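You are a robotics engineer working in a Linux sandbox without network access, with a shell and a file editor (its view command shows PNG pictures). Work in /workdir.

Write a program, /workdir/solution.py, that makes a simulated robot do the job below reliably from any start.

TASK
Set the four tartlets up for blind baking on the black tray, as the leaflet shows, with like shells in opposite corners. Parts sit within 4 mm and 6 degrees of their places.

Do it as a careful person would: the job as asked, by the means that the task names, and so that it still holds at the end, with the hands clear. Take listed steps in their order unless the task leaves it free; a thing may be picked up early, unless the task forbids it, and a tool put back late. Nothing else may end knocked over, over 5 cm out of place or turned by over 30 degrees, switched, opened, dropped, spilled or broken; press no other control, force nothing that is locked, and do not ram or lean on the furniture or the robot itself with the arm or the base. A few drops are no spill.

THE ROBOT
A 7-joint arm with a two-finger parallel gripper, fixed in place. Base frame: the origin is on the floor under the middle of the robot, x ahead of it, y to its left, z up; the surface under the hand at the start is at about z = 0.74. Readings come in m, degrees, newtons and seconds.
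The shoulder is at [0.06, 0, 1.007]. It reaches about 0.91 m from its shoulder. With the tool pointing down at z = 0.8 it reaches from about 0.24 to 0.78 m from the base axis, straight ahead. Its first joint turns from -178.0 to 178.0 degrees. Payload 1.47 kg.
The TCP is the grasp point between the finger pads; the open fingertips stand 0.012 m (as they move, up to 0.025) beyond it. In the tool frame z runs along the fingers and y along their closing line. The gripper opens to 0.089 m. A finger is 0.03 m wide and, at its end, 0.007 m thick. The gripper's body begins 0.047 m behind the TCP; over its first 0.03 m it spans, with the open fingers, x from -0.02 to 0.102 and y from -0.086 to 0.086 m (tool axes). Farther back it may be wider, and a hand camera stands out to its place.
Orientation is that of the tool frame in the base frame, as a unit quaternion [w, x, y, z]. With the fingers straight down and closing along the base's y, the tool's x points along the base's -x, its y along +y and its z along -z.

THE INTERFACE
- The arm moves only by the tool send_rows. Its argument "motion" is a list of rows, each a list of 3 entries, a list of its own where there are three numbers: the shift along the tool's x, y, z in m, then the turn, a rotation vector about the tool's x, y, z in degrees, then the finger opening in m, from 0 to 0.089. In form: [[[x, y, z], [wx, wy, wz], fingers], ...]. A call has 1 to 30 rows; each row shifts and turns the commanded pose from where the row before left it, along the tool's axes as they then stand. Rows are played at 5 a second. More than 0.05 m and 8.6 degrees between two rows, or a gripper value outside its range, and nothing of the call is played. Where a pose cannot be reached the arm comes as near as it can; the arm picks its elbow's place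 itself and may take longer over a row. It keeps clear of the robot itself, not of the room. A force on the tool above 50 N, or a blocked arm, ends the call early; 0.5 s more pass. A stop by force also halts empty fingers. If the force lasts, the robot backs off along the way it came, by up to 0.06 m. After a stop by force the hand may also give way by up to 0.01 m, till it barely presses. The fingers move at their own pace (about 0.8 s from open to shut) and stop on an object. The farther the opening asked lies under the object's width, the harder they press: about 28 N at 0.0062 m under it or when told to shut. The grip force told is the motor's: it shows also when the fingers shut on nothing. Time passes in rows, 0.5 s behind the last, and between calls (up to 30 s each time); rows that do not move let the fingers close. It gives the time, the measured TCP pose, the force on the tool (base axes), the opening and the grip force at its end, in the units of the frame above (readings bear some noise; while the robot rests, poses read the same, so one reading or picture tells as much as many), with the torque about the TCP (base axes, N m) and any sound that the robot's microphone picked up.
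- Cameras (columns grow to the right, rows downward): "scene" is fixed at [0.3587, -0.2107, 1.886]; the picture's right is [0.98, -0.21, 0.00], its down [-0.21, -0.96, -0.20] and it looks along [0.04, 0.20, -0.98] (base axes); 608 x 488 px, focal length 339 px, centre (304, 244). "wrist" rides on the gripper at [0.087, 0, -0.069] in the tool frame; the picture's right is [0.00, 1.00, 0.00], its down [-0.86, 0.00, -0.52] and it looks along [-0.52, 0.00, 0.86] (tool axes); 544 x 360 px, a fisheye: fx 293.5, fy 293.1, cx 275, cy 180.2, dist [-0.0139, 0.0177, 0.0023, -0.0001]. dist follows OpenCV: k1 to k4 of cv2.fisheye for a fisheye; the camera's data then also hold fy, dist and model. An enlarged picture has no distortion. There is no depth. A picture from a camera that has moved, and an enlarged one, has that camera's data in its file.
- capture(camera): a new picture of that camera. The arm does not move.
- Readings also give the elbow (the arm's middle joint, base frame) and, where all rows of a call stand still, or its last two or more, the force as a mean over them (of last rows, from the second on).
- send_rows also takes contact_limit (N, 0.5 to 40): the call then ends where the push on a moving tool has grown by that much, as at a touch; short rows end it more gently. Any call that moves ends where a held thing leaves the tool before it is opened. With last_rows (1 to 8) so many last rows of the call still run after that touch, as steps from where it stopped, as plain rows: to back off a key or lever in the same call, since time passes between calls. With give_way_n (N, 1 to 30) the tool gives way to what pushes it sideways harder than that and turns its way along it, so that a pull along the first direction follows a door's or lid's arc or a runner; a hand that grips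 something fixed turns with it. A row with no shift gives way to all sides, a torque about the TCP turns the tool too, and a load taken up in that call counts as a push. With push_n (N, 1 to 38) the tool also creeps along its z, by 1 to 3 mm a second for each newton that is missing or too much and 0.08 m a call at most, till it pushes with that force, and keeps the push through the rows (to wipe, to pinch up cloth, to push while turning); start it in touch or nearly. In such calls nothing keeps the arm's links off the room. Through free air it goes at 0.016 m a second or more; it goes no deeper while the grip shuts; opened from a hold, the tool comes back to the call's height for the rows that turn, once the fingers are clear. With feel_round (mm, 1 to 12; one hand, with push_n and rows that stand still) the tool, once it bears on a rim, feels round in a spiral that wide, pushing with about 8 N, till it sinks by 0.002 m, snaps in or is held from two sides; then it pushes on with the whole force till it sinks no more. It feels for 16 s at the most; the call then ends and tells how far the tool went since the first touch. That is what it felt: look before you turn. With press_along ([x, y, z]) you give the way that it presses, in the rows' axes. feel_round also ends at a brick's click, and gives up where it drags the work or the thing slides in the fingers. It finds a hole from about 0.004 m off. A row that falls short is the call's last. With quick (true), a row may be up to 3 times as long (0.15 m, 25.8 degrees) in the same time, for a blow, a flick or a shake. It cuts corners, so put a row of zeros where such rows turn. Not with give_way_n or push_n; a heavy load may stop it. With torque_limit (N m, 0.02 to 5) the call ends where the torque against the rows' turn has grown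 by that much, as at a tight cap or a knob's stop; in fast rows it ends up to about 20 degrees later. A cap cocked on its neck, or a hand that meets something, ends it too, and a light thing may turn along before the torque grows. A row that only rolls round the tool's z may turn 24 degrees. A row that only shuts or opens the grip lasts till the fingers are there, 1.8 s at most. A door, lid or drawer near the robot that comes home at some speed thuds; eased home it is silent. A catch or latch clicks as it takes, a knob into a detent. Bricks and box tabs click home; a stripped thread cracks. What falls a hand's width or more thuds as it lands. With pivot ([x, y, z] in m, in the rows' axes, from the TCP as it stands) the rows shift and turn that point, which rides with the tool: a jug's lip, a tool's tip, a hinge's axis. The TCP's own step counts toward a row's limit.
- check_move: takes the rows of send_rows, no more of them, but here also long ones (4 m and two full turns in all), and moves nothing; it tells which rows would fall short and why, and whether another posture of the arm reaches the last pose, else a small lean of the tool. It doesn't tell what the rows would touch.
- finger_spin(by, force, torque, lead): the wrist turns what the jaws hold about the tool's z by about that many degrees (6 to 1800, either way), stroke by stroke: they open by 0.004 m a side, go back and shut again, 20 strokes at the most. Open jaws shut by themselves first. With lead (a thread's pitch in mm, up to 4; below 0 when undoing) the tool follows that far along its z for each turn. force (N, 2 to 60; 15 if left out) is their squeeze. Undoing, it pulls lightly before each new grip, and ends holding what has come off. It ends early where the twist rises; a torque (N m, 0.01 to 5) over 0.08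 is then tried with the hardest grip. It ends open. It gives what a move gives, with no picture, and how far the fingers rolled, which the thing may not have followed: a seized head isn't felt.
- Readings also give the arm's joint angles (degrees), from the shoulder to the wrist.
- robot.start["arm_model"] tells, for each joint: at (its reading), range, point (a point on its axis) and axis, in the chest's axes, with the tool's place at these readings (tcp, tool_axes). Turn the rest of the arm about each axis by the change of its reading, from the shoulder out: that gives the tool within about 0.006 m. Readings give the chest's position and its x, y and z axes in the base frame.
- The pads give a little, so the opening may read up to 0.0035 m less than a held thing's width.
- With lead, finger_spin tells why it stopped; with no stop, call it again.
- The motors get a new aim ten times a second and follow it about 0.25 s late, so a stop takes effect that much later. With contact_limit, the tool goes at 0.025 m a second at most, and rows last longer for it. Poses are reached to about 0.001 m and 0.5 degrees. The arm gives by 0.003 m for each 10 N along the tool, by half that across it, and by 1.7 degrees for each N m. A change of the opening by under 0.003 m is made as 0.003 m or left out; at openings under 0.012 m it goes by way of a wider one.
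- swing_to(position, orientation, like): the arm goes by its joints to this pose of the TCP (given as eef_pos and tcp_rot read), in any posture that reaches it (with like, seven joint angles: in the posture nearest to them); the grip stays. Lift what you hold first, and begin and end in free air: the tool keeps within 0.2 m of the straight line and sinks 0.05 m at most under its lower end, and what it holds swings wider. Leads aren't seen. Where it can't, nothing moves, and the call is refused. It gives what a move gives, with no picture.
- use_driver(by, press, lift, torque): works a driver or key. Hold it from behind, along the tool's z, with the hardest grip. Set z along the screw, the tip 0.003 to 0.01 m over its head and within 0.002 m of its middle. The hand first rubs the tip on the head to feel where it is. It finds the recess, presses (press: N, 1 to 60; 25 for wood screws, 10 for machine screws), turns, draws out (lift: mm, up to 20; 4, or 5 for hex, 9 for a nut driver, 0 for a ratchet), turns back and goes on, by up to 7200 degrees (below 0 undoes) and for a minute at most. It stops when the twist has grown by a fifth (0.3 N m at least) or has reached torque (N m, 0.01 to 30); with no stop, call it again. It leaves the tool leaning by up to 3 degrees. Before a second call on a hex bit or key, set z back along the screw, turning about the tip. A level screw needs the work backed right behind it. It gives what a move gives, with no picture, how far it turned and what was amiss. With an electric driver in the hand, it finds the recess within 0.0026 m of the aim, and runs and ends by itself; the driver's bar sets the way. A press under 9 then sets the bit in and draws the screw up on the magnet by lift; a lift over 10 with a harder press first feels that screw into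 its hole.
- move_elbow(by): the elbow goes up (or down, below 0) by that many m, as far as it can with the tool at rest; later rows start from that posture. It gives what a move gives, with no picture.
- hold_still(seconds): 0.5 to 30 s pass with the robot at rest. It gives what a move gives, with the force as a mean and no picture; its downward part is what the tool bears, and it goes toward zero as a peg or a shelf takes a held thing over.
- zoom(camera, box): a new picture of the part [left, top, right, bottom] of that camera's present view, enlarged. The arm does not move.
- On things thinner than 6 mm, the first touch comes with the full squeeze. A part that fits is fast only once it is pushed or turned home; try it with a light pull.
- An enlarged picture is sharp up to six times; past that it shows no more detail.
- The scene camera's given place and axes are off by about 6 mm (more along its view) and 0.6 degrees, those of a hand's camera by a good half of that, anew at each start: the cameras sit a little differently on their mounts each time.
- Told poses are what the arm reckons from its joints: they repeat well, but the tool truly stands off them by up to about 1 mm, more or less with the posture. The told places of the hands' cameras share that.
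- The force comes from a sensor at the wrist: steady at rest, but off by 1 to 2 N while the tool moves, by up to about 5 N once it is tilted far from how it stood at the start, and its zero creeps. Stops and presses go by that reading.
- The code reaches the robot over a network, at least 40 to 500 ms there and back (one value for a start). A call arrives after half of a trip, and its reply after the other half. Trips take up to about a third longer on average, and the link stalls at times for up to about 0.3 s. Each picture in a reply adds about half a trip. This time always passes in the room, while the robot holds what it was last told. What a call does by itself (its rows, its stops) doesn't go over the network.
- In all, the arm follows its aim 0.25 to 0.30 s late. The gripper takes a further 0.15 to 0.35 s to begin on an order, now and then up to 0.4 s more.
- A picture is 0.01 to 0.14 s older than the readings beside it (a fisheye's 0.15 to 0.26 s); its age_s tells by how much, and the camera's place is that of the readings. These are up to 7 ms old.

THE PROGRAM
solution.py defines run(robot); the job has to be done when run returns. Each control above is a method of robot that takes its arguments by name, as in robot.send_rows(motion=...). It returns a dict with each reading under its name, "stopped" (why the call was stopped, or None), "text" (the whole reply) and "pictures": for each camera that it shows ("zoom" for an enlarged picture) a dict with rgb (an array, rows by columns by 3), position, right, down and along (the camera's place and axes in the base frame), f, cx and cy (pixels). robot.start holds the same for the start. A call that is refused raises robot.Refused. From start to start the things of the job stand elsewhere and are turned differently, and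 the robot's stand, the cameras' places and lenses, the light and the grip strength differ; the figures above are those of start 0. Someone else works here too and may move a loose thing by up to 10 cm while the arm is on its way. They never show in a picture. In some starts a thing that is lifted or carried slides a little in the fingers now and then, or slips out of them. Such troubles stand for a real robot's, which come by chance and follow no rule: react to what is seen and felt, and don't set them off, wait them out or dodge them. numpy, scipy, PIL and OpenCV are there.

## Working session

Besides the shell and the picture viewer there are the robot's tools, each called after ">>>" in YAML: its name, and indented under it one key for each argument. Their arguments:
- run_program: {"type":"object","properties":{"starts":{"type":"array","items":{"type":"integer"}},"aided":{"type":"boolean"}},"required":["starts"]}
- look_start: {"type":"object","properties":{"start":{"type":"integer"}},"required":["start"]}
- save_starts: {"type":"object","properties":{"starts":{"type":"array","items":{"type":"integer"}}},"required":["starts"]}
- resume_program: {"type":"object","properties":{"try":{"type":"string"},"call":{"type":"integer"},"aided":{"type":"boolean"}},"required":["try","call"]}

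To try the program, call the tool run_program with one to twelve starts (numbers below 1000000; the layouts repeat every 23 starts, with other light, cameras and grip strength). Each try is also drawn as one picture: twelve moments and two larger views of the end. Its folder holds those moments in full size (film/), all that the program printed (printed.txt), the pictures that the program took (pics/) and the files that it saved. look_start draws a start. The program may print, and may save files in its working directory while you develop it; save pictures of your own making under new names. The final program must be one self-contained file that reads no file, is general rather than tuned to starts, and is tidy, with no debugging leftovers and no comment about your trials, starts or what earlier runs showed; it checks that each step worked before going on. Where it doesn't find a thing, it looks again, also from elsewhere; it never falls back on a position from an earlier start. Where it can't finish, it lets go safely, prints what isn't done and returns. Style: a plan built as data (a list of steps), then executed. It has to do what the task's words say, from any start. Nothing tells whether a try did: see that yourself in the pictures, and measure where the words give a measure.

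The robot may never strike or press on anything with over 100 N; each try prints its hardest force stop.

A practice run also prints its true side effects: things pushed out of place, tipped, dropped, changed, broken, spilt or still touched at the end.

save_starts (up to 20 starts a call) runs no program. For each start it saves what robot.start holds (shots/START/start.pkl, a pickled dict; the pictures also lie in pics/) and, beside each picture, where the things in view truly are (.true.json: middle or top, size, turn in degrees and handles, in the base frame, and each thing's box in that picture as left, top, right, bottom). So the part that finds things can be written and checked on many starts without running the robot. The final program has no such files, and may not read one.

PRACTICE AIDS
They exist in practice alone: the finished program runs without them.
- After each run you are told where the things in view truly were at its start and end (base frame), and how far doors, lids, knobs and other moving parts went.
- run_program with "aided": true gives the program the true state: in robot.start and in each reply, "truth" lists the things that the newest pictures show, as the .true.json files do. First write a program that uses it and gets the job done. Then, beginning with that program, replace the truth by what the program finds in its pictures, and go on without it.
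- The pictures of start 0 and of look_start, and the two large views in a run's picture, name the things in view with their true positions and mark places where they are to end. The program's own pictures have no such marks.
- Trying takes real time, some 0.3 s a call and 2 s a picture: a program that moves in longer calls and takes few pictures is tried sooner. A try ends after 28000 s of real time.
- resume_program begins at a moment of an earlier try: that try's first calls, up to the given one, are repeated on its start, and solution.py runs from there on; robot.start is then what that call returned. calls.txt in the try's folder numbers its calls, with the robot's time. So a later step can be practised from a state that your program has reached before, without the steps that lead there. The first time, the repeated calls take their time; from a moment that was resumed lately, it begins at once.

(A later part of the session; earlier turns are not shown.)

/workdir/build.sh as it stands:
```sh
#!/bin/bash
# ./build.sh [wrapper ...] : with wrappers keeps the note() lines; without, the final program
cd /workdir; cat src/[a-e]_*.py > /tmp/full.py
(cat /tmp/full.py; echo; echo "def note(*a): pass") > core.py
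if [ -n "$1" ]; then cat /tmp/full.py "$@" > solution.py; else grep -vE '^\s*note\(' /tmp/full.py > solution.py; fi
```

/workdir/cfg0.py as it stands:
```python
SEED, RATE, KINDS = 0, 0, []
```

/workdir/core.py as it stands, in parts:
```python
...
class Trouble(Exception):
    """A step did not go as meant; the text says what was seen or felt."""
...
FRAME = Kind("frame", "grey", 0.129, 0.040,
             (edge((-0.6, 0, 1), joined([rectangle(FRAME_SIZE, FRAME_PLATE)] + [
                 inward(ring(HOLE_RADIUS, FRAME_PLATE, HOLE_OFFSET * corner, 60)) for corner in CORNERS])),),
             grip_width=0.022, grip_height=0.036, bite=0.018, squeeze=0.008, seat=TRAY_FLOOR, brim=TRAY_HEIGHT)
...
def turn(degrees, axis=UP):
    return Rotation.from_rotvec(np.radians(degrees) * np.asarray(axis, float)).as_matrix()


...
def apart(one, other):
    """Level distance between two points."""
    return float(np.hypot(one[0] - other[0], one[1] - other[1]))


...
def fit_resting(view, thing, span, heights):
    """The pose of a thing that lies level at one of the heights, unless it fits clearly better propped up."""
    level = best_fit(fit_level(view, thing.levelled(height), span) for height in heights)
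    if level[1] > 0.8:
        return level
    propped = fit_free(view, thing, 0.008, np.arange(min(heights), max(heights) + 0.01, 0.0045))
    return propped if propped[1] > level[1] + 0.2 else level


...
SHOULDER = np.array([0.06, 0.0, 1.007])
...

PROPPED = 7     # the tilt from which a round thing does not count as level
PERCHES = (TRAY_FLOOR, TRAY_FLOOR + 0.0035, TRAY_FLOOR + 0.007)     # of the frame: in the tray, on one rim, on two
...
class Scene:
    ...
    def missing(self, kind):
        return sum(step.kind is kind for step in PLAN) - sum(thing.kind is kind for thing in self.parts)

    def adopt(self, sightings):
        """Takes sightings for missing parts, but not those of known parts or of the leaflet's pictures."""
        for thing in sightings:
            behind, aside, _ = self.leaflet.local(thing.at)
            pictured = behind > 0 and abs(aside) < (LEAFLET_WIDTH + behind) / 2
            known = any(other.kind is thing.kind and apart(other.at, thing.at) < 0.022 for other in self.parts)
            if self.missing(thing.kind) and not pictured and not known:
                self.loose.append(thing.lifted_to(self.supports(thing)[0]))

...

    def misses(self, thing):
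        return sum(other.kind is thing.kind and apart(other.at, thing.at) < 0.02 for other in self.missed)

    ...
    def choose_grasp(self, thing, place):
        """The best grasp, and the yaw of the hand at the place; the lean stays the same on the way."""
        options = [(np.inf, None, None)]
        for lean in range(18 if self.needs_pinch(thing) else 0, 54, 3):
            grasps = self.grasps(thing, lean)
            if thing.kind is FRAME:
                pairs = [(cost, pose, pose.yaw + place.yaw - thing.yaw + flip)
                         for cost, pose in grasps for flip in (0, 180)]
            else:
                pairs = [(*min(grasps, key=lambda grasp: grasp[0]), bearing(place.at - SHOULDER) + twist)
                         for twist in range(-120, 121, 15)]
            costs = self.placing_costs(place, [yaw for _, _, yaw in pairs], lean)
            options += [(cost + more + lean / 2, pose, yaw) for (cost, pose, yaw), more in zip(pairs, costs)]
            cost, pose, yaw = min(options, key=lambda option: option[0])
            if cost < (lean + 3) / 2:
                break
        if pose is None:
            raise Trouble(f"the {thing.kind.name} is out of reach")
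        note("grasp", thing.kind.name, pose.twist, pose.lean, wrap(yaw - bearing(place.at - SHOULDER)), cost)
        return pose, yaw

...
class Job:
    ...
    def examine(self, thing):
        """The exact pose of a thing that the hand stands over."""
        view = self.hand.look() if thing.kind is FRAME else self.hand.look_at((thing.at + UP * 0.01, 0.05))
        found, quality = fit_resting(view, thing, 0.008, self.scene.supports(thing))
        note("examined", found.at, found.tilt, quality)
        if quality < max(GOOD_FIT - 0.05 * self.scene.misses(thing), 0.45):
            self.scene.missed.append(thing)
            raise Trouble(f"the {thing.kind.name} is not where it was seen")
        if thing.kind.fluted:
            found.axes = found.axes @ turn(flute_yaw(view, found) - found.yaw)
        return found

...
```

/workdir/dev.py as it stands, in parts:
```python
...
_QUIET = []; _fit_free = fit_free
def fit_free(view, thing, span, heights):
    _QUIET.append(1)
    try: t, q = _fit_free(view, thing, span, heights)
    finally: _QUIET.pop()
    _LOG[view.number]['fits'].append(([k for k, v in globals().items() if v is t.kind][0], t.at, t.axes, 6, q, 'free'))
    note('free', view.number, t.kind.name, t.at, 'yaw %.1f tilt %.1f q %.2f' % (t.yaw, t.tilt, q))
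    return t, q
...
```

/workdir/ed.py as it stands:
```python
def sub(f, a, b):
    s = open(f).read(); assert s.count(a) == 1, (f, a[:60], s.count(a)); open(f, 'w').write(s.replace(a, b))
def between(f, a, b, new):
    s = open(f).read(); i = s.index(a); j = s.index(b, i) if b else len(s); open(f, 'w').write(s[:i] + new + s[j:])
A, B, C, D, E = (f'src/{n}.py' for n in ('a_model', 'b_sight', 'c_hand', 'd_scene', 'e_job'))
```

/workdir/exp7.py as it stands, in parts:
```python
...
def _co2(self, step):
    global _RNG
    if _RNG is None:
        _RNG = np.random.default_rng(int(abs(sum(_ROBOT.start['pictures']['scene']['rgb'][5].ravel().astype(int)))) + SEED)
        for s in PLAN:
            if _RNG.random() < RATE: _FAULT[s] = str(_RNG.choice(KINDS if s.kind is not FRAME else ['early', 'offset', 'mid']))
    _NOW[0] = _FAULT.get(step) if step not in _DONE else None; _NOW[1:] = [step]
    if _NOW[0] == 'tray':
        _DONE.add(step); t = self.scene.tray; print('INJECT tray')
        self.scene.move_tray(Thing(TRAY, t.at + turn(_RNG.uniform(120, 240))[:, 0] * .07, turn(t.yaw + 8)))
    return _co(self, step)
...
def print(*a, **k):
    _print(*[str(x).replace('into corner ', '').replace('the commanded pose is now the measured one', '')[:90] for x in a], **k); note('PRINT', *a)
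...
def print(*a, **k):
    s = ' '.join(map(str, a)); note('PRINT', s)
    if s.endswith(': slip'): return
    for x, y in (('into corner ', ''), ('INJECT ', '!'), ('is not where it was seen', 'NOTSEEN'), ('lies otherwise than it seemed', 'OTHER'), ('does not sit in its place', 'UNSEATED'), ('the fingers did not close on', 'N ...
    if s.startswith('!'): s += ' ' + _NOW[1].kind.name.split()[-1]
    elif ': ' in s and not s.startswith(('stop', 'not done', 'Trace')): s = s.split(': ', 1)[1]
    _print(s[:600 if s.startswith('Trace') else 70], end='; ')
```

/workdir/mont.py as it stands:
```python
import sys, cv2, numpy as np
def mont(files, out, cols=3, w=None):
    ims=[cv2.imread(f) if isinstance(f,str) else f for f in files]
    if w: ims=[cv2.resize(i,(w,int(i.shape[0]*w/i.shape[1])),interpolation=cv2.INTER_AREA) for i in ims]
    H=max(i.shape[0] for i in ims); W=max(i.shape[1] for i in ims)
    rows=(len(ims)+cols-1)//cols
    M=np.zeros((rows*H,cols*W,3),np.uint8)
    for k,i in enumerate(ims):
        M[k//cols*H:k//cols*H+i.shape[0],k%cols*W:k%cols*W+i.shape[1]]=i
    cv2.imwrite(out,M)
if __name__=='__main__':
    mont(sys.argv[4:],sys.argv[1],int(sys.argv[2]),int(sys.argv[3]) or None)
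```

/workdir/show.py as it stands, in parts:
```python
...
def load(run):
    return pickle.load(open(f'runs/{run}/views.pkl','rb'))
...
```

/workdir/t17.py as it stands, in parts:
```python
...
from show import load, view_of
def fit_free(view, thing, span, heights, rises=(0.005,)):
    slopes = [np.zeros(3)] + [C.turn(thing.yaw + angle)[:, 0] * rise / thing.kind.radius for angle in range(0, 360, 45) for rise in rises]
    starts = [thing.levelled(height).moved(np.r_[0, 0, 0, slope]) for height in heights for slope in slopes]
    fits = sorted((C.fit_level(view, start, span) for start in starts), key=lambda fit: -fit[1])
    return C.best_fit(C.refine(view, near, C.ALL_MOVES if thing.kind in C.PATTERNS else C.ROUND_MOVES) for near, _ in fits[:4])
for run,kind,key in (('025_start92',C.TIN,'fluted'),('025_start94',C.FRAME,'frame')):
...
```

View /tmp/m.png

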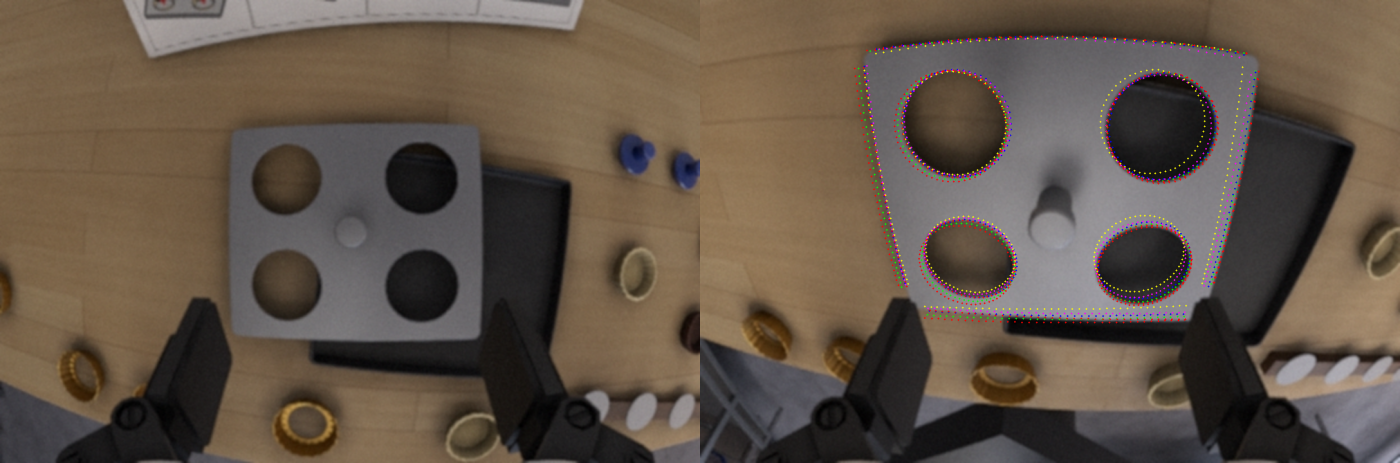

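```bash
cd /workdir && cp -r src tmp/src_v5b && cat > /tmp/e1.py <<'EOF'
from ed import *
sub(B, '''def fit_free(view, thing, span, heights):
    """The pose of a thing that may lie at any of the heights, level or propped up on one side."""
    slopes = [np.zeros(3)] + [turn(thing.yaw + angle)[:, 0] * 0.005 / thing.kind.radius for angle in range(0, 360, 45)]
''', '''def fit_free(view, thing, span, heights, rises=(0.005,)):
    """The pose of a thing that may lie at any of the heights, level or with one side raised by about one of the rises."""
    slopes = [np.zeros(3)] + [turn(thing.yaw + angle)[:, 0] * rise / thing.kind.radius
                              for angle in range(0, 360, 45) for rise in rises]
''')
sub(B, '''    propped = fit_free(view, thing, 0.008, np.arange(min(heights), max(heights) + 0.01, 0.0045))
    return propped if propped[1] > level[1] + 0.2 else level
''', '''    propped = fit_free(view, thing, 0.008, np.arange(min(heights), max(heights) + 0.01, 0.0045), (0.005, 0.0115))
    return propped if propped[1] > level[1] + (0.1 if thing.kind is FRAME else 0.2) else level
''')
sub(D, '''            if self.missing(thing.kind) and not pictured and not known:
''', '''            if self.missing(thing.kind) and not pictured and not known and apart(thing.at, SHOULDER) < FARTHEST:
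''')
sub(D, '''PROPPED = 7 ''', '''FARTHEST = 0.92     # from the shoulder: nothing beyond can be taken
PROPPED = 7 ''')
sub(D, '''        if pose is None:
            raise Trouble(f"the {thing.kind.name} is out of reach")
''', '''        if pose is None:
            self.doubt(thing)
            raise Trouble(f"the {thing.kind.name} is out of reach")
''')
sub(D, '''    def misses(self, thing):
''', '''    def doubt(self, thing):
        """Drops a sighting that has led nowhere, so that the thing is looked for anew."""
        self.loose = [other for other in self.loose if other is not thing]
        self.missed.append(thing)

    def misses(self, thing):
''')
sub(E, '''            self.scene.missed.append(thing)
''', '''            self.scene.doubt(thing)
''')
sub('dev.py', '''def fit_free(view, thing, span, heights):
    _QUIET.append(1)
    try: t, q = _fit_free(view, thing, span, heights)''', '''def fit_free(view, thing, span, heights, *more):
    _QUIET.append(1)
    try: t, q = _fit_free(view, thing, span, heights, *more)''')
EOF
PYTHONPATH=. python /tmp/e1.py; ./build.sh dev.py exp7.py cfg0.py; python - <<'EOF'
import pickle, numpy as np, core as C
# how far from the shoulder do things lie in the layouts shown so far
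import glob, json
m=0
for f in glob.glob('shots/*/pics/000_scene.true.json'):
    s=int(f.split('/')[1])
    d=json.load(open(f)); things=d['things'] if isinstance(d,dict) else d
    r=max(np.hypot(x['centre'][0]-.06,x['centre'][1]) for x in things if 'leaflet' not in x['name'] and 'centre' in x)
    print(s, round(r,3), end='; ')
EOF
```

```text
3 0.744; 8 0.71; 5 0.79; 9 0.8; 2 0.758; 11 0.692; 6 0.863; 7 0.701; 0 0.72; 10 0.737; 4 0.76; 1 0.67; 
```

```bash
cd /workdir && echo "SEED, RATE, KINDS = 1, .55, ['early']" > cfg1.py && sed -i "s/KINDS if s.kind is not FRAME else \['early', 'offset', 'mid'\]/KINDS if s.kind is not FRAME else [k for k in KINDS if k != 'tray']/" exp7.py && ./build.sh dev.py exp7.py cfg1.py && python -c "import ast;ast.parse(open('solution.py').read())"
```

```text
(no output)
```

>>> run_program:
  starts: [96,97,98,99]
  aided: true

```text
start 96: the program ran to its end; ended at 807 s after 375 calls; force stops 0; side effects: none; picture: runs/026_start96/film.png
truly, at the start (base frame, m): baking tray middle [0.55, -0.059, 0.749], turned 80.0 degrees; tin frame middle [0.604, 0.282, 0.76], turned 85.0 degrees; fluted tin middle [0.627, 0.107, 0.749], turned 87.0 degrees; fluted tin middle [0.415, 0.247, 0.749], turned -112.0 degrees; fluted tin middle [0.414, 0.481, 0.749], turned -90.0 degrees; fluted tin middle [0.45, 0.134, 0.749], turned -124.0 degrees; loose bottom middle [0.4, -0.169, 0.755], turned -93.0 degrees; loose bottom middle [0.396, -0.245, 0.755], turned -93.0 degrees; loose bottom middle [0.392, -0.321, 0.755], turned -93.0 degrees; loose bottom middle [0.389, -0.397, 0.755], turned -93.0 degrees; plain tartlet shell middle [0.667, -0.44, 0.749], turned 93.0 degrees; cocoa tartlet shell middle [0.55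, -0.239, 0.749], turned -84.0 degrees; cocoa tartlet shell middle [0.617, -0.517, 0.749], turned -90.0 degrees; plain tartlet shell middle [0.57, -0.404, 0.749], turned 83.0 degrees; pie weight middle [0.375, -0.07, 0.757], turned -57.0 degrees; pie weight middle [0.69, -0.239, 0.757], turned -8.0 degrees
truly, at the end (base frame, m): baking tray middle [0.55, -0.059, 0.749], turned 80.0 degrees; tin frame middle [0.55, -0.059, 0.764], turned 80.0 degrees; fluted tin middle [0.582, -0.117, 0.753], turned 62.0 degrees; fluted tin middle [0.502, -0.102, 0.753], turned -154.0 degrees; fluted tin middle [0.6, -0.014, 0.753], turned -138.0 degrees; fluted tin middle [0.52, -0.001, 0.753], turned -155.0 degrees; loose bottom middle [0.601, -0.014, 0.747], turned -11.0 degrees; plain tartlet shell middle [0.602, -0.015, 0.756], turned 133.0 degrees; cocoa tartlet shell middle [0.521, 0.0, 0.756], turned -81.0 degrees; cocoa tartlet shell middle [0.583, -0.116, 0.756], turned -64.0 degrees; plain tartlet shell middle [0.502, -0.103, 0.756], turned 117.0 degrees; pie weight middle [0.521, 0.0, 0.768], turned -44.0 degrees; pie weight middle [0.583, -0.117, 0.768], turned 53.0 degrees; pie weight middle [0.503, -0.102, 0.768], turned -91.0 degrees; pie weight middle [0.601, -0.014, 0.768], turned -20.0 degrees; wooden rest middle [0.394, -0.284, 0.747], turned -93.0 degrees
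!early 0.1 frame; !early 0.4 tin; !early 0.3 bottom; !early 0.4 shell; !early 0.4 shell; !early 0.8 weight; !early 0.4 weight; !early 0.2 weight; the four tartlets are set up;

start 97: the program ran to its end; ended at 981 s after 430 calls; force stops 0; side effects: none; picture: runs/026_start97/film.png
truly, at the start (base frame, m): baking tray middle [0.622, 0.193, 0.749], turned -74.0 degrees; tin frame middle [0.642, 0.424, 0.76], turned 178.0 degrees; fluted tin middle [0.444, 0.157, 0.749], turned 161.0 degrees; fluted tin middle [0.579, 0.595, 0.749], turned 98.0 degrees; fluted tin middle [0.446, 0.529, 0.749], turned -115.0 degrees; fluted tin middle [0.454, 0.382, 0.749], turned -146.0 degrees; loose bottom middle [0.435, 0.046, 0.755], turned -88.0 degrees; loose bottom middle [0.437, -0.03, 0.755], turned -88.0 degrees; loose bottom middle [0.44, -0.106, 0.755], turned -88.0 degrees; loose bottom middle [0.442, -0.182, 0.755], turned -88.0 degrees; plain tartlet shell middle [0.552, -0.007, 0.749], turned -14.0 degrees; cocoa tartlet shell middle [0.647, -0.031, 0.749], turned 160.0 degrees; cocoa tartlet shell middle [0.641, -0.358, 0.749], turned -130.0 degrees; plain tartlet shell middle [0.783, -0.088, 0.749], turned 94.0 degrees; pie weight middle [0.562, -0.174, 0.757], turned -146.0 degrees; pie weight middle [0.551, -0.095, 0.757], turned -142.0 degrees
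truly, at the end (base frame, m): baking tray middle [0.627, 0.163, 0.749], turned -74.0 degrees; tin frame middle [0.627, 0.164, 0.764], turned 106.0 degrees; fluted tin middle [0.574, 0.202, 0.753], turned 160.0 degrees; fluted tin middle [0.651, 0.226, 0.753], turned 71.0 degrees; fluted tin middle [0.682, 0.126, 0.753], turned -164.0 degrees; fluted tin middle [0.602, 0.103, 0.753], turned 179.0 degrees; loose bottom middle [0.574, 0.202, 0.747], turned -148.0 degrees; loose bottom middle [0.682, 0.126, 0.747], turned -85.0 degrees; loose bottom middle [0.652, 0.225, 0.747], turned 9.0 degrees; plain tartlet shell middle [0.604, 0.102, 0.756], turned -20.0 degrees; cocoa tartlet shell middle [0.574, 0.203, 0.756], turned 179.0 degrees; cocoa tartlet shell middle [0.682, 0.126, 0.756], turned -92.0 degrees; plain tartlet shell middle [0.653, 0.227, 0.756], turned 123.0 degrees; pie weight middle [0.683, 0.126, 0.768], turned -120.0 degrees; pie weight middle [0.603, 0.103, 0.768], turned -120.0 degrees; pie weight middle [0.573, 0.204, 0.768], turned 106.0 degrees
!early 0.4 frame; !early 1.0 tin; !early 0.2 bottom; !early 0.9 bottom; !early 0.2 bottom; the loose bottom OTHER; [tilt 15 caught]; the loose bottom UNSEATED; [tilt 15 caught]; !early 0.5 shell; !early 0.2 shell; !early 0.2 weight; !early 0.6 weight; the four tartlets are set up;

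start 98: the program ran to its end; ended at 755 s after 349 calls; force stops 0; side effects: none; picture: runs/026_start98/film.png
truly, at the start (base frame, m): baking tray middle [0.466, 0.498, 0.749], turned -34.0 degrees; tin frame middle [0.251, 0.672, 0.76], turned -47.0 degrees; fluted tin middle [-0.031, 0.732, 0.749], turned 59.0 degrees; fluted tin middle [0.176, 0.547, 0.749], turned 153.0 degrees; fluted tin middle [0.152, 0.809, 0.749], turned -46.0 degrees; fluted tin middle [0.361, 0.362, 0.749], turned -27.0 degrees; loose bottom middle [0.414, 0.261, 0.755], turned -46.0 degrees; loose bottom middle [0.467, 0.207, 0.755], turned -46.0 degrees; loose bottom middle [0.52, 0.152, 0.755], turned -46.0 degrees; loose bottom middle [0.573, 0.098, 0.755], turned -46.0 degrees; plain tartlet shell middle [0.258, 0.459, 0.749], turned 42.0 degrees; cocoa tartlet shell middle [0.842, 0.365, 0.749], turned 63.0 degrees; cocoa tartlet shell middle [0.682, 0.016, 0.749], turned 141.0 degrees; plain tartlet shell middle [0.583, 0.197, 0.749], turned 104.0 degrees; pie weight middle [0.69, 0.361, 0.757], turned 165.0 degrees; pie weight middle [0.615, 0.299, 0.757], turned 137.0 degrees
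truly, at the end (base frame, m): baking tray middle [0.466, 0.498, 0.749], turned -34.0 degrees; tin frame middle [0.466, 0.499, 0.764], turned -34.0 degrees; fluted tin middle [-0.011, 0.752, 0.766], turned 63.0 degrees; fluted tin middle [0.488, 0.436, 0.753], turned 146.0 degrees; fluted tin middle [0.152, 0.809, 0.749], turned -46.0 degrees; fluted tin middle [0.401, 0.493, 0.753], turned -16.0 degrees; loose bottom middle [0.414, 0.261, 0.755], turned -46.0 degrees; loose bottom middle [0.467, 0.207, 0.755], turned -46.0 degrees; loose bottom middle [0.52, 0.152, 0.755], turned -46.0 degrees; loose bottom middle [0.573, 0.098, 0.755], turned -46.0 degrees; plain tartlet shell middle [0.258, 0.459, 0.749], turned 42.0 degrees; cocoa tartlet shell middle [0.842, 0.365, 0.749], turned 63.0 degrees; cocoa tartlet shell middle [0.682, 0.016, 0.749], turned 141.0 degrees; plain tartlet shell middle [0.583, 0.197, 0.749], turned 104.0 degrees; pie weight middle [0.69, 0.361, 0.757], turned 165.0 degrees; pie weight middle [0.615, 0.299, 0.757], turned 137.0 degrees
!early 0.9 tin; !early 0.6 tin; !early 0.6 tin; the tin NOTSEEN; the tin NOTSEEN; the tin NOTSEEN; the tin NOTSEEN; the tin OTHER; the tin NOTSEEN; the tin NOTSEEN; the tin OTHER; the tin NOTSEEN; the tin NOTSEEN; the tin OTHER; stopping: tin (-1, -1) failed 12 times; not done: tin (-1, -1); tin (1, -1); loose bottom (1, 1); loose bottom;

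start 99: the program ran to its end; ended at 1108 s after 542 calls; force stops 0; side effects: none; picture: runs/026_start99/film.png
truly, at the start (base frame, m): baking tray middle [0.419, 0.462, 0.749], turned -36.0 degrees; tin frame middle [0.176, 0.691, 0.76], turned 30.0 degrees; fluted tin middle [0.164, 0.474, 0.749], turned 134.0 degrees; fluted tin middle [0.274, 0.368, 0.749], turned -88.0 degrees; fluted tin middle [0.081, 0.542, 0.749], turned 67.0 degrees; fluted tin middle [0.336, 0.621, 0.749], turned -126.0 degrees; loose bottom middle [0.419, 0.177, 0.755], turned -30.0 degrees; loose bottom middle [0.485, 0.139, 0.755], turned -30.0 degrees; loose bottom middle [0.551, 0.1, 0.755], turned -30.0 degrees; loose bottom middle [0.616, 0.062, 0.755], turned -30.0 degrees; plain tartlet shell middle [0.705, 0.254, 0.749], turned 47.0 degrees; cocoa tartlet shell middle [0.35, 0.258, 0.749], turned -78.0 degrees; cocoa tartlet shell middle [0.568, 0.217, 0.749], turned 164.0 degrees; plain tartlet shell middle [0.493, 0.292, 0.749], turned -170.0 degrees; pie weight middle [0.656, 0.325, 0.757], turned 111.0 degrees; pie weight middle [0.692, 0.132, 0.757], turned 26.0 degrees
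truly, at the end (base frame, m): baking tray middle [0.419, 0.462, 0.749], turned -36.0 degrees; tin frame middle [0.418, 0.462, 0.764], turned -36.0 degrees; fluted tin middle [0.437, 0.398, 0.753], turned 126.0 degrees; fluted tin middle [0.353, 0.46, 0.753], turned -91.0 degrees; fluted tin middle [0.486, 0.465, 0.753], turned 41.0 degrees; fluted tin middle [0.401, 0.527, 0.753], turned -126.0 degrees; loose bottom middle [0.353, 0.46, 0.747], turned 41.0 degrees; loose bottom middle [0.485, 0.465, 0.747], turned -55.0 degrees; loose bottom middle [0.4, 0.527, 0.747], turned 128.0 degrees; plain tartlet shell middle [0.402, 0.526, 0.756], turned 90.0 degrees; cocoa tartlet shell middle [0.353, 0.459, 0.756], turned -55.0 degrees; cocoa tartlet shell middle [0.487, 0.464, 0.756], turned -161.0 degrees; plain tartlet shell middle [0.437, 0.399, 0.756], turned -163.0 degrees; pie weight middle [0.486, 0.464, 0.768], turned 122.0 degrees; pie weight middle [0.353, 0.46, 0.768], turned 73.0 degrees; pie weight middle [0.402, 0.527, 0.768], turned -18.0 degrees
NOGRIP the frame; !early 0.9 frame; !early 0.6 tin; !early 0.7 tin; !early 0.7 tin; !early 0.2 bottom; the hand was stopped in row 8: the held thing left the tool; the comma; NOGRIP the loose bottom; the hand was stopped in row 3: the held thing left the tool; the comma; the loose bottom OTHER; !early 0.8 bottom; the loose bottom OTHER; !early 0.8 bottom; the loose bottom OTHER; !early 0.4 shell; !early 0.6 weight; !early 0.7 weight; !early 0.7 weight; !early 0.7 weight; the hand was stopped in row 6: the held thing left the tool; the comma; the pie weight UNSEATED; the four tartlets are set up;
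```

```bash
cd /workdir && python - <<'EOF'
from show import load
L=load('026_start97'); last=None
for i,e in enumerate(L):
    for x in e['truth'] or []:
        if 'tray' in x['name'] and x['centre']!=last: last=x['centre']; print(i,e['call'],last,x['yaw'])
EOF
echo; grep -n "INJECT early" -B9 -A1 runs/026_start98/trace.txt | sed -n '23,40p' | cut -c1-230
```

```text
0 15 [0.622, 0.193, 0.749] -74.0
11 32 [0.627, 0.163, 0.749] -74.0

185-   # PRINT tin into corner (-1, 1): slip
--
238-96 zoom
239-   # view 28
240-   # fit 28 tin 2 [-0.03   0.731  0.74 ] yaw 0.0 tilt 0.0 q 0.82
241-   # examined [-0.03   0.731  0.74 ] 0.0 0.8167
242-97 move send_rows 4  t208.5 p[-0.0301, 0.7276, 0.7933] F[-0.1, 0.2, -0.4] T[0.0, -0.03, 0.01] o0.0697 g0.1 q[100, 64, -6, 48, 6, 62, -2]  
243-98 feel send_rows 10  t211.3 p[-0.0294, 0.7296, 0.7721] F[-0.2, -0.5, -0.6] T[0.09, -0.01, 0.01] o0.0697 g0.0 q[99, 65, -5, 48, 6, 59, -2]  
244-99 fingers send_rows 1 IN fluted ti [ 0  0 23] tilt0 t213.5 p[-0.0295, 0.7297, 0.7723] F[0.0, -0.1, 1.7] T[0.04, 0.03, 0.01] o0.0576 g16.2 q[99, 65, -5, 48, 6, 59, -3]  
245-100 move send_rows 5 IN fluted ti [ 0  0 24] tilt1 t215.3 p[-0.0297, 0.7291, 0.8018] F[-0.1, 0.2, -0.6] T[-0.02, -0.02, 0.01] o0.0576 g16.9 q[99, 63, -5, 48, 6, 62, -2]  
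246-101 fingers send_rows 1  t216.8 p[-0.0295, 0.7293, 0.8028] F[-0.1, 0.3, -0.6] T[-0.03, -0.01, 0.02] o0.0632 g0.0 q[99, 63, -5, 48, 6, 62, -2]  
247:   # PRINT INJECT early 0.6
248-   # PRINT tin into corner (-1, -1): slip
```

```bash
cd /workdir && grep -nE "TROUBLE" -B7 runs/026_start99/trace.txt | grep -v "# fit" | grep -vE "slip" | head -70 | cut -c1-220
```

```text
81-   # free 12 frame [0.1748 0.6906 0.74  ] yaw 29.9 tilt 0.2 q 0.82
82-   # examined [0.1748 0.6907 0.74  ] 0.0 0.7859
83-35 move send_rows 6  t66.9 p[0.175, 0.6908, 0.8188] F[0.3, -0.1, 0.0] T[0.01, 0.03, 0.01] o0.0418 g0.0 q[66, 61, 30, 52, -27, 71, -9]  
84-36 feel send_rows 15  t70.5 p[0.175, 0.6908, 0.783] F[0.1, -0.2, 0.2] T[0.03, 0.01, 0.01] o0.0418 g0.1 q[66, 64, 29, 52, -28, 68, -9]  
85-37 fingers send_rows 1  t72.0 p[0.175, 0.6908, 0.783] F[0.2, -0.1, 0.2] T[0.01, 0.03, 0.01] o0.0137 g0.0 q[66, 64, 29, 52, -28, 68, -9]  
86-   # PRINT frame into the tray: the fingers did not close on the frame
87:   # TROUBLE the fingers did not close on the frame
--
114-46 move send_rows 5  t89.2 p[0.1599, 0.7391, 0.8184] F[0.1, -0.1, 0.3] T[0.02, 0.02, 0.01] o0.0418 g0.1 q[70, 65, 28, 47, -28, 63, 10]  
115-47 feel send_rows 15  t92.9 p[0.1593, 0.7462, 0.7835] F[0.1, -0.1, 0.4] T[0.0, 0.01, 0.0] o0.0418 g0.1 q[72, 71, 27, 41, -29, 63, 10]  
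116-48 fingers send_rows 1 IN tin frame [-3  0 23] tilt0 t94.7 p[0.1593, 0.7462, 0.7836] F[-0.3, -0.4, 0.2] T[0.01, -0.06, -0.04] o0.0216 g21.4 q[72, 71, 27, 41, -29, 63, 10]  
117-49 move send_rows 5 IN tin frame [-2  0 23] tilt1 t96.3 p[0.1595, 0.7458, 0.8225] F[0.1, -0.5, -2.2] T[0.08, 0.02, 0.01] o0.0216 g21.2 q[72, 68, 27, 39, -28, 67, 9]  
118-50 fingers send_rows 1  t97.8 p[0.1595, 0.7458, 0.8228] F[-0.2, -0.1, -0.1] T[0.01, -0.02, 0.01] o0.0277 g0.0 q[72, 68, 27, 39, -28, 67, 9]  
119-   # PRINT INJECT early 0.9
--
185-73 move send_rows 4  t143.6 p[0.2733, 0.368, 0.7932] F[0.1, 0.0, 0.2] T[0.01, 0.01, 0.0] o0.0695 g0.1 q[10, 14, 48, 137, -20, 34, 15]  
186-74 feel send_rows 10  t146.2 p[0.2732, 0.3678, 0.7725] F[0.1, 0.0, 0.2] T[0.01, 0.01, 0.0] o0.0695 g0.1 q[12, 18, 45, 137, -25, 31, 18]  
187-75 fingers send_rows 1 IN fluted ti [ 1  1 24] tilt0 t148.0 p[0.2732, 0.3677, 0.7726] F[0.2, -0.2, 0.2] T[0.04, 0.02, 0.01] o0.0569 g15.4 q[12, 18, 45, 137, -25, 31, 18]  
188-76 move send_rows 5 IN fluted ti [ 1  1 23] tilt0 t149.6 p[0.274, 0.3676, 0.812] F[0.1, 0.0, 0.1] T[0.01, 0.01, 0.0] o0.0569 g15.2 q[7, 11, 51, 137, -14, 36, 11]  
189-77 fingers send_rows 1  t151.2 p[0.274, 0.3676, 0.812] F[0.0, 0.0, 0.3] T[0.0, 0.0, -0.01] o0.0626 g0.1 q[7, 11, 51, 137, -14, 36, 11]  
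190-   # PRINT INJECT early 0.6
--
272-109 move send_rows 4  t212.2 p[0.0807, 0.5424, 0.7926] F[-0.1, -0.2, 0.4] T[0.03, 0.0, 0.0] o0.0695 g0.2 q[44, 38, 48, 109, -37, 49, 24]  
273-110 feel send_rows 10  t214.8 p[0.0812, 0.5413, 0.7733] F[0.0, 0.0, 0.3] T[0.0, 0.0, 0.01] o0.0695 g0.1 q[45, 40, 46, 109, -38, 47, 25]  
274-111 fingers send_rows 1 IN fluted ti [ 1  1 24] tilt0 t216.7 p[0.0813, 0.541, 0.7726] F[-0.2, 0.0, 0.3] T[0.0, -0.03, 0.01] o0.0576 g16.1 q[46, 40, 46, 109, -38, 47, 25]  
275-112 move send_rows 5 IN fluted ti [ 1  2 24] tilt0 t218.4 p[0.0814, 0.5409, 0.7958] F[0.0, 0.0, -0.1] T[0.01, 0.02, 0.0] o0.0576 g16.0 q[44, 37, 48, 109, -36, 50, 24]  
276-113 fingers send_rows 1  t220.0 p[0.0813, 0.5409, 0.7957] F[0.1, 0.0, 0.0] T[0.01, 0.03, -0.01] o0.0637 g0.0 q[44, 37, 48, 109, -36, 50, 24]  
277-   # PRINT INJECT early 0.7
--
340-136 move send_rows 4  t266.9 p[0.3356, 0.6203, 0.7932] F[-0.1, 0.0, 0.5] T[0.01, -0.02, 0.01] o0.0706 g0.1 q[69, 53, -5, 66, 5, 60, -2]  
341-137 feel send_rows 10  t269.6 p[0.3354, 0.6211, 0.7717] F[0.6, 0.1, 0.6] T[-0.01, 0.1, 0.0] o0.0698 g0.1 q[70, 55, -7, 66, 7, 58, -3]  
342-138 fingers send_rows 1 IN fluted ti [ 0  1 23] tilt0 t271.0 p[0.3353, 0.6212, 0.7719] F[0.2, -0.1, 0.9] T[0.02, 0.05, 0.0] o0.0569 g18.0 q[70, 55, -7, 66, 7, 58, -3]  
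343-139 move send_rows 5 IN fluted ti [ 0  1 23] tilt0 t272.6 p[0.3352, 0.6213, 0.7955] F[-0.3, -0.1, 0.2] T[0.03, -0.03, 0.0] o0.0569 g17.4 q[70, 53, -7, 65, 7, 61, -3]  
344-140 fingers send_rows 1  t273.8 p[0.3352, 0.6213, 0.7956] F[0.0, -0.3, 0.5] T[0.07, 0.0, -0.01] o0.0626 g0.0 q[70, 53, -7, 65, 7, 61, -3]  
345-   # PRINT INJECT early 0.7
--
456-175 move send_rows 4  t338.8 p[0.4853, 0.139, 0.7934] F[0.3, 0.1, 0.4] T[-0.01, 0.04, 0.0] o0.0562 g0.0 q[73, 22, -55, 131, 31, 38, 7]  
457-176 feel send_rows 10  t341.4 p[0.4857, 0.1383, 0.7743] F[0.1, 0.1, 0.4] T[-0.01, 0.03, 0.0] o0.0562 g0.2 q[70, 25, -51, 131, 34, 36, 5]  
458-177 fingers send_rows 1 IN loose bot [-1  0 20] tilt1 t343.3 p[0.4855, 0.1382, 0.7746] F[0.2, 0.1, 0.8] T[-0.02, 0.06, 0.0] o0.0443 g15.9 q[70, 25, -51, 132, 34, 36, 5]  
459-178 move send_rows 5 IN loose bot [-1  0 19] tilt1 t344.9 p[0.4849, 0.1384, 0.8042] F[-0.1, 0.0, 0.3] T[0.0, 0.0, 0.0] o0.0443 g15.7 q[75, 21, -57, 132, 27, 39, 10]  
460-179 fingers send_rows 1  t346.5 p[0.4849, 0.1384, 0.8042] F[0.2, 0.1, 0.5] T[-0.02, 0.03, 0.0] o0.05 g0.1 q[75, 21, -57, 132, 27, 39, 10]  
461-   # PRINT INJECT early 0.2
--
548-   # examined [0.4845 0.1393 0.754 ] 0.0 1.0
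549-192 move send_rows 4  t374.0 p[0.4848, 0.1385, 0.7927] F[0.0, 0.0, 0.6] T[-0.01, -0.01, 0.01] o0.0562 g0.0 q[37, 13, -19, 133, 8, 33, 33]  
550-193 feel send_rows 9  t376.4 p[0.4844, 0.1398, 0.7749] F[0.0, 0.1, 0.7] T[-0.02, 0.0, 0.0] o0.0562 g0.2 q[37, 16, -18, 133, 9, 32, 33]  
551-194 fingers send_rows 1 IN loose bot [ 0  1 20] tilt0 t378.1 p[0.4845, 0.1398, 0.775] F[0.2, -0.1, 0.5] T[0.01, 0.03, 0.0] o0.0436 g15.7 q[37, 16, -18, 133, 9, 32, 33]  
552-195 move send_rows 18  t380.3 p[0.4709, 0.243, 0.8212] F[0.4, -0.1, 0.8] T[0.01, 0.05, 0.0] o0.0371 g0.1 q[41, 14, -10, 125, 4, 40, 19] stopped in row 8: the held thing left the tool; the commanded pose is now the me
553-   # PRINT loose bottom into corner (-1, 1): the hand was stopped in row 8: the held thing left the tool; the commanded pose is now the measured one
554:   # TROUBLE the hand was stopped in row 8: the held thing left the tool; the commanded pose is now the measured one
--
630-   # examined [0.4874 0.2472 0.74  ] 0.0 1.0
631-202 move send_rows 4  t397.8 p[0.4891, 0.2449, 0.7863] F[0.2, 0.1, 0.4] T[0.0, 0.04, -0.01] o0.0562 g0.0 q[95, 49, -65, 116, 35, 50, 82]  
632-203 feel send_rows 10  t400.4 p[0.4898, 0.2405, 0.7682] F[0.0, 0.3, 0.3] T[-0.03, 0.02, 0.0] o0.0562 g0.0 q[93, 50, -62, 117, 37, 48, 81]  
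633-204 pinch send_rows 8  t403.0 p[0.49, 0.2393, 0.766] F[-0.8, 0.0, 3.2] T[0.06, 0.03, 0.01] o0.0479 g0.0 q[93, 50, -62, 117, 37, 47, 81]  
634-205 pinch send_rows 8  t405.9 p[0.4905, 0.2397, 0.7683] F[0.7, -0.1, 3.2] T[0.01, 0.0, -0.01] o0.0385 g0.5 q[93, 50, -62, 117, 37, 47, 81]  
635-   # PRINT loose bottom into corner (-1, 1): the fingers did not close on the loose bottom
636:   # TROUBLE the fingers did not close on the loose bottom
--
714-   # examined [0.4875 0.2475 0.74  ] 0.0 0.8167
715-218 move send_rows 4  t432.4 p[0.4884, 0.2497, 0.7855] F[0.1, 0.0, 0.7] T[-0.02, 0.01, 0.01] o0.0562 g0.0 q[-25, 27, 49, 132, -15, 19, -47]  
716-219 feel send_rows 9  t434.8 p[0.4888, 0.2553, 0.7683] F[0.2, -0.1, 0.7] T[-0.01, 0.02, 0.01] o0.0562 g0.0 q[-20, 30, 45, 131, -17, 17, -44]  
717-220 pinch send_rows 8  t437.4 p[0.4893, 0.2562, 0.7664] F[-0.1, -0.4, 3.3] T[-0.06, 0.1, 0.02] o0.0479 g0.3 q[-20, 30, 44, 131, -17, 17, -44]  
718-221 pinch send_rows 8 IN loose bot [-16   1  22] tilt0 t440.0 p[0.489, 0.2555, 0.7672] F[0.1, 0.7, 3.3] T[-0.07, 0.01, -0.01] o0.0436 g17.9 q[-20, 30, 44, 131, -17, 17, -44]  
719-222 move send_rows 14  t441.2 p[0.4878, 0.2553, 0.8198] F[0.5, 0.0, 0.3] T[-0.02, 0.07, 0.03] o0.0396 g0.0 q[-29, 23, 55, 132, -10, 24, -48] stopped in row 3: the held thing left the tool; the commanded pose is now t
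720-   # PRINT loose bottom into corner (-1, 1): the hand was stopped in row 3: the held thing left the tool; the commanded pose is now the measured one
721:   # TROUBLE the hand was stopped in row 3: the held thing left the tool; the commanded pose is now the measured one
--
798-232 zoom
799-   # view 59
```

```bash
cd /workdir && python - <<'EOF'
from show import load
import core as C
L=load('026_start98'); last=None
for i,e in enumerate(L):
    for x in e['truth'] or []:
        if 'fluted' in x['name'] and C.apart(x['centre'],(-.03,.73))<.08 and (x['centre'],x['tilt'])!=last: last=(x['centre'],x['tilt']); print(i,e['call'],last,x['yaw'])
EOF
sed -n '247,290p' runs/026_start98/trace.txt | grep -v "# fit" | cut -c1-200; python show.py 026_start98 2 600 29n 30
```

```text
0 15 ([-0.031, 0.732, 0.749], 0) 59.0
29 104 ([-0.008, 0.742, 0.766], 78) 88.0
112 310 ([-0.013, 0.752, 0.766], 74) 50.0
113 314 ([-0.011, 0.752, 0.766], 78) 63.0
   # PRINT INJECT early 0.6
   # PRINT tin into corner (-1, -1): slip
   # TROUBLE slip
   # STEP tin into corner (-1, -1)
102 move send_rows 4  t218.4 p[-0.0298, 0.7293, 0.8296] F[-0.2, -0.3, -0.6] T[0.08, -0.02, 0.02] o0.0632 g0.0 q[99, 61, -5, 46, 5, 65, -2]  
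103 move send_rows 9  t221.1 p[-0.0254, 0.691, 0.9366] F[-0.1, 0.1, -0.4] T[0.03, 0.0, 0.0] o0.0884 g0.0 q[104, 27, -8, 98, 6, 23, -4]  
104 capture
   # view 29
   # sighted tin [0.1525 0.8076] 1.0
   # sighted tin [0.0025 0.7451] 1.0
105 move send_rows 22  t226.8 p[0.4427, 0.4688, 0.825] F[0.5, 0.6, -0.6] T[-0.03, 0.02, 0.01] o0.0884 g0.1 q[59, 25, -5, 123, 24, 0, -20]  
106 move send_rows 4  t228.4 p[0.4435, 0.4688, 0.8268] F[0.6, 0.6, -0.4] T[-0.05, 0.05, 0.03] o0.0884 g0.0 q[60, 25, -6, 123, 24, 1, -20]  
107 capture
   # view 30
   # tray [0.4665 0.4975 0.7406] 1.0
   # top frame into the tray [-0.0128  0.5002] 0.7864
   # top tin into corner (1, 1) [-1.4838 -0.3639] 0.7542
   # top tin into corner (-1, 1) [-0.7944 -0.2439] 0.7665
   # STEP tin into corner (-1, -1)
   # state at call 107
   # grasp tin 0.0 9 0.0 4.5
108 move send_rows 23  t234.5 p[0.0039, 0.7399, 0.7938] F[-0.1, -0.4, -0.2] T[0.06, -0.02, 0.01] o0.0763 g0.0 q[97, 62, -5, 52, 5, 56, -2]  
109 zoom
   # view 31
   # free 31 tin [0.0001 0.7334 0.7493] yaw 4.4 tilt 34.3 q 0.32
   # examined [-0.0034  0.7397  0.74  ] 0.0 0.1792
   # PRINT tin into corner (-1, -1): the tin is not where it was seen
   # TROUBLE the tin is not where it was seen
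   # STEP tin into corner (-1, -1)
110 move send_rows 5  t237.7 p[0.0037, 0.7401, 0.8298] F[0.0, -0.3, -0.4] T[0.06, 0.0, 0.01] o0.0763 g0.1 q[96, 60, -4, 50, 5, 60, -2]  
111 move send_rows 8  t240.2 p[0.0069, 0.7021, 0.9368] F[0.3, 0.2, -0.6] T[0.03, 0.03, 0.04] o0.0884 g0.0 q[100, 28, -7, 96, 6, 24, -4]  
112 capture
   # view 32
   # sighted tin [0.1518 0.8083] 1.0
```

View /tmp/m.png

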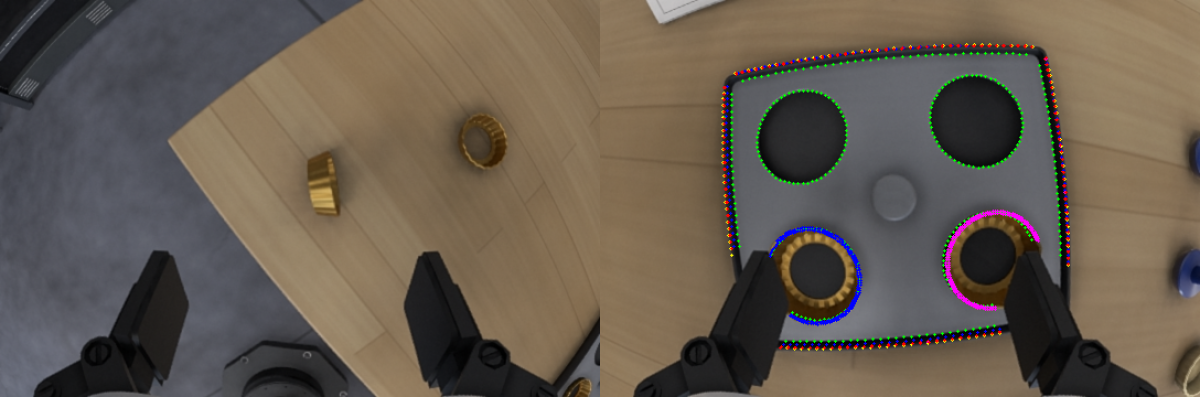

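```bash
cd /workdir && grep -l "held thing left" runs/*/trace.txt | while read f; do echo "== $f"; grep -E "^[0-9]+ .*held thing left" -B1 $f | grep -E "^[0-9]" | sed -E 's/ F\[.*\] o/ o/; s/q\[[^]]*\]//; s/the commanded.*//' | cut -c1-170; done; ls runs | wc -l
```

```text
== runs/010_start48/trace.txt
249 fingers send_rows 1 IN pie weigh [-1  0 28] tilt0 t446.9 p[0.7048, 0.2222, 0.7854] o0.0173 g17.7   
250 move send_rows 20  t448.6 p[0.693, 0.2322, 0.8453] o0.0112 g0.1  stopped in row 5: the held thing left the tool; 
== runs/013_start50/trace.txt
19 _exp send_rows 16 IN fluted ti [ 1 -2 25] tilt0 t302.4 p[0.5856, -0.1175, 0.7779] o0.0 g21.9   
20 move send_rows 3  t303.6 p[0.5831, -0.1154, 0.8153] o0.0009 g0.1  stopped in row 3: the held thing left the tool; 
== runs/018_start23/trace.txt
18 _exp send_rows 10 IN loose bot [-1  1 22] tilt0 t111.0 p[0.6897, -0.1343, 0.7633] o0.0486 g3.3   
19 _exp send_rows 8  t113.3 p[0.6933, -0.1347, 0.7655] o0.0403 g0.1  stopped in row 4: the held thing left the tool; 
25 _exp send_rows 8 IN loose bot [-5  0 -1] tilt0 t127.0 p[0.6961, -0.1382, 0.7402] o0.0623 g11.2   
26 _exp send_rows 17  t129.9 p[0.6843, -0.1339, 0.7655] o0.0399 g0.1  stopped in row 12: the held thing left the tool; 
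30 _exp send_rows 10  t136.7 p[0.6825, -0.1334, 0.7635] o0.0476 g0.7   
31 _exp send_rows 8  t138.8 p[0.6835, -0.1352, 0.7646] o0.0427 g0.1  stopped in row 6: the held thing left the tool; 
37 _exp send_rows 8 IN loose bot [-3  1 26] tilt0 t151.6 p[0.6866, -0.1336, 0.7667] o0.0287 g3.4   
38 _exp send_rows 9  t153.3 p[0.6773, -0.1363, 0.7701] o0.0304 g0.1  stopped in row 7: the held thing left the tool; 
== runs/019_start23/trace.txt
25 _exp send_rows 8 IN loose bot [-18   0  21] tilt0 t125.1 p[0.6938, -0.1346, 0.7686] o0.043 g16.0   
26 _exp send_rows 10  t126.4 p[0.6933, -0.1344, 0.7701] o0.0399 g0.1  stopped in row 2: the held thing left the tool; 
== runs/023_start72/trace.txt
240 pinch send_rows 8  t526.7 p[0.4891, 0.2042, 0.7663] o0.0479 g0.1   
241 pinch send_rows 8  t528.5 p[0.4898, 0.2039, 0.7691] o0.0394 g0.5  stopped in row 1: the held thing left the tool; 
== runs/023_start74/trace.txt
343 fingers send_rows 1  t701.4 p[0.4239, -0.2905, 0.7851] o0.0173 g16.9   
344 move send_rows 30  t703.0 p[0.4314, -0.2834, 0.8449] o0.0108 g0.2  stopped in row 5: the held thing left the tool; 
== runs/025_start92/trace.txt
403 move send_rows 5  t933.3 p[0.4826, 0.1094, 0.8055] o0.0538 g0.0  stopped in row 2: the held thing left the tool; 
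== runs/026_start99/trace.txt
194 fingers send_rows 1 IN loose bot [ 0  1 20] tilt0 t378.1 p[0.4845, 0.1398, 0.775] o0.0436 g15.7   
195 move send_rows 18  t380.3 p[0.4709, 0.243, 0.8212] o0.0371 g0.1  stopped in row 8: the held thing left the tool; 
221 pinch send_rows 8 IN loose bot [-16   1  22] tilt0 t440.0 p[0.489, 0.2555, 0.7672] o0.0436 g17.9   
222 move send_rows 14  t441.2 p[0.4878, 0.2553, 0.8198] o0.0396 g0.0  stopped in row 3: the held thing left the tool; 
516 fingers send_rows 1  t1055.4 p[0.7827, 0.1887, 0.7856] o0.0169 g15.7   
517 move send_rows 30  t1057.0 p[0.773, 0.2044, 0.8455] o0.0108 g0.1  stopped in row 6: the held thing left the tool; 
70
```

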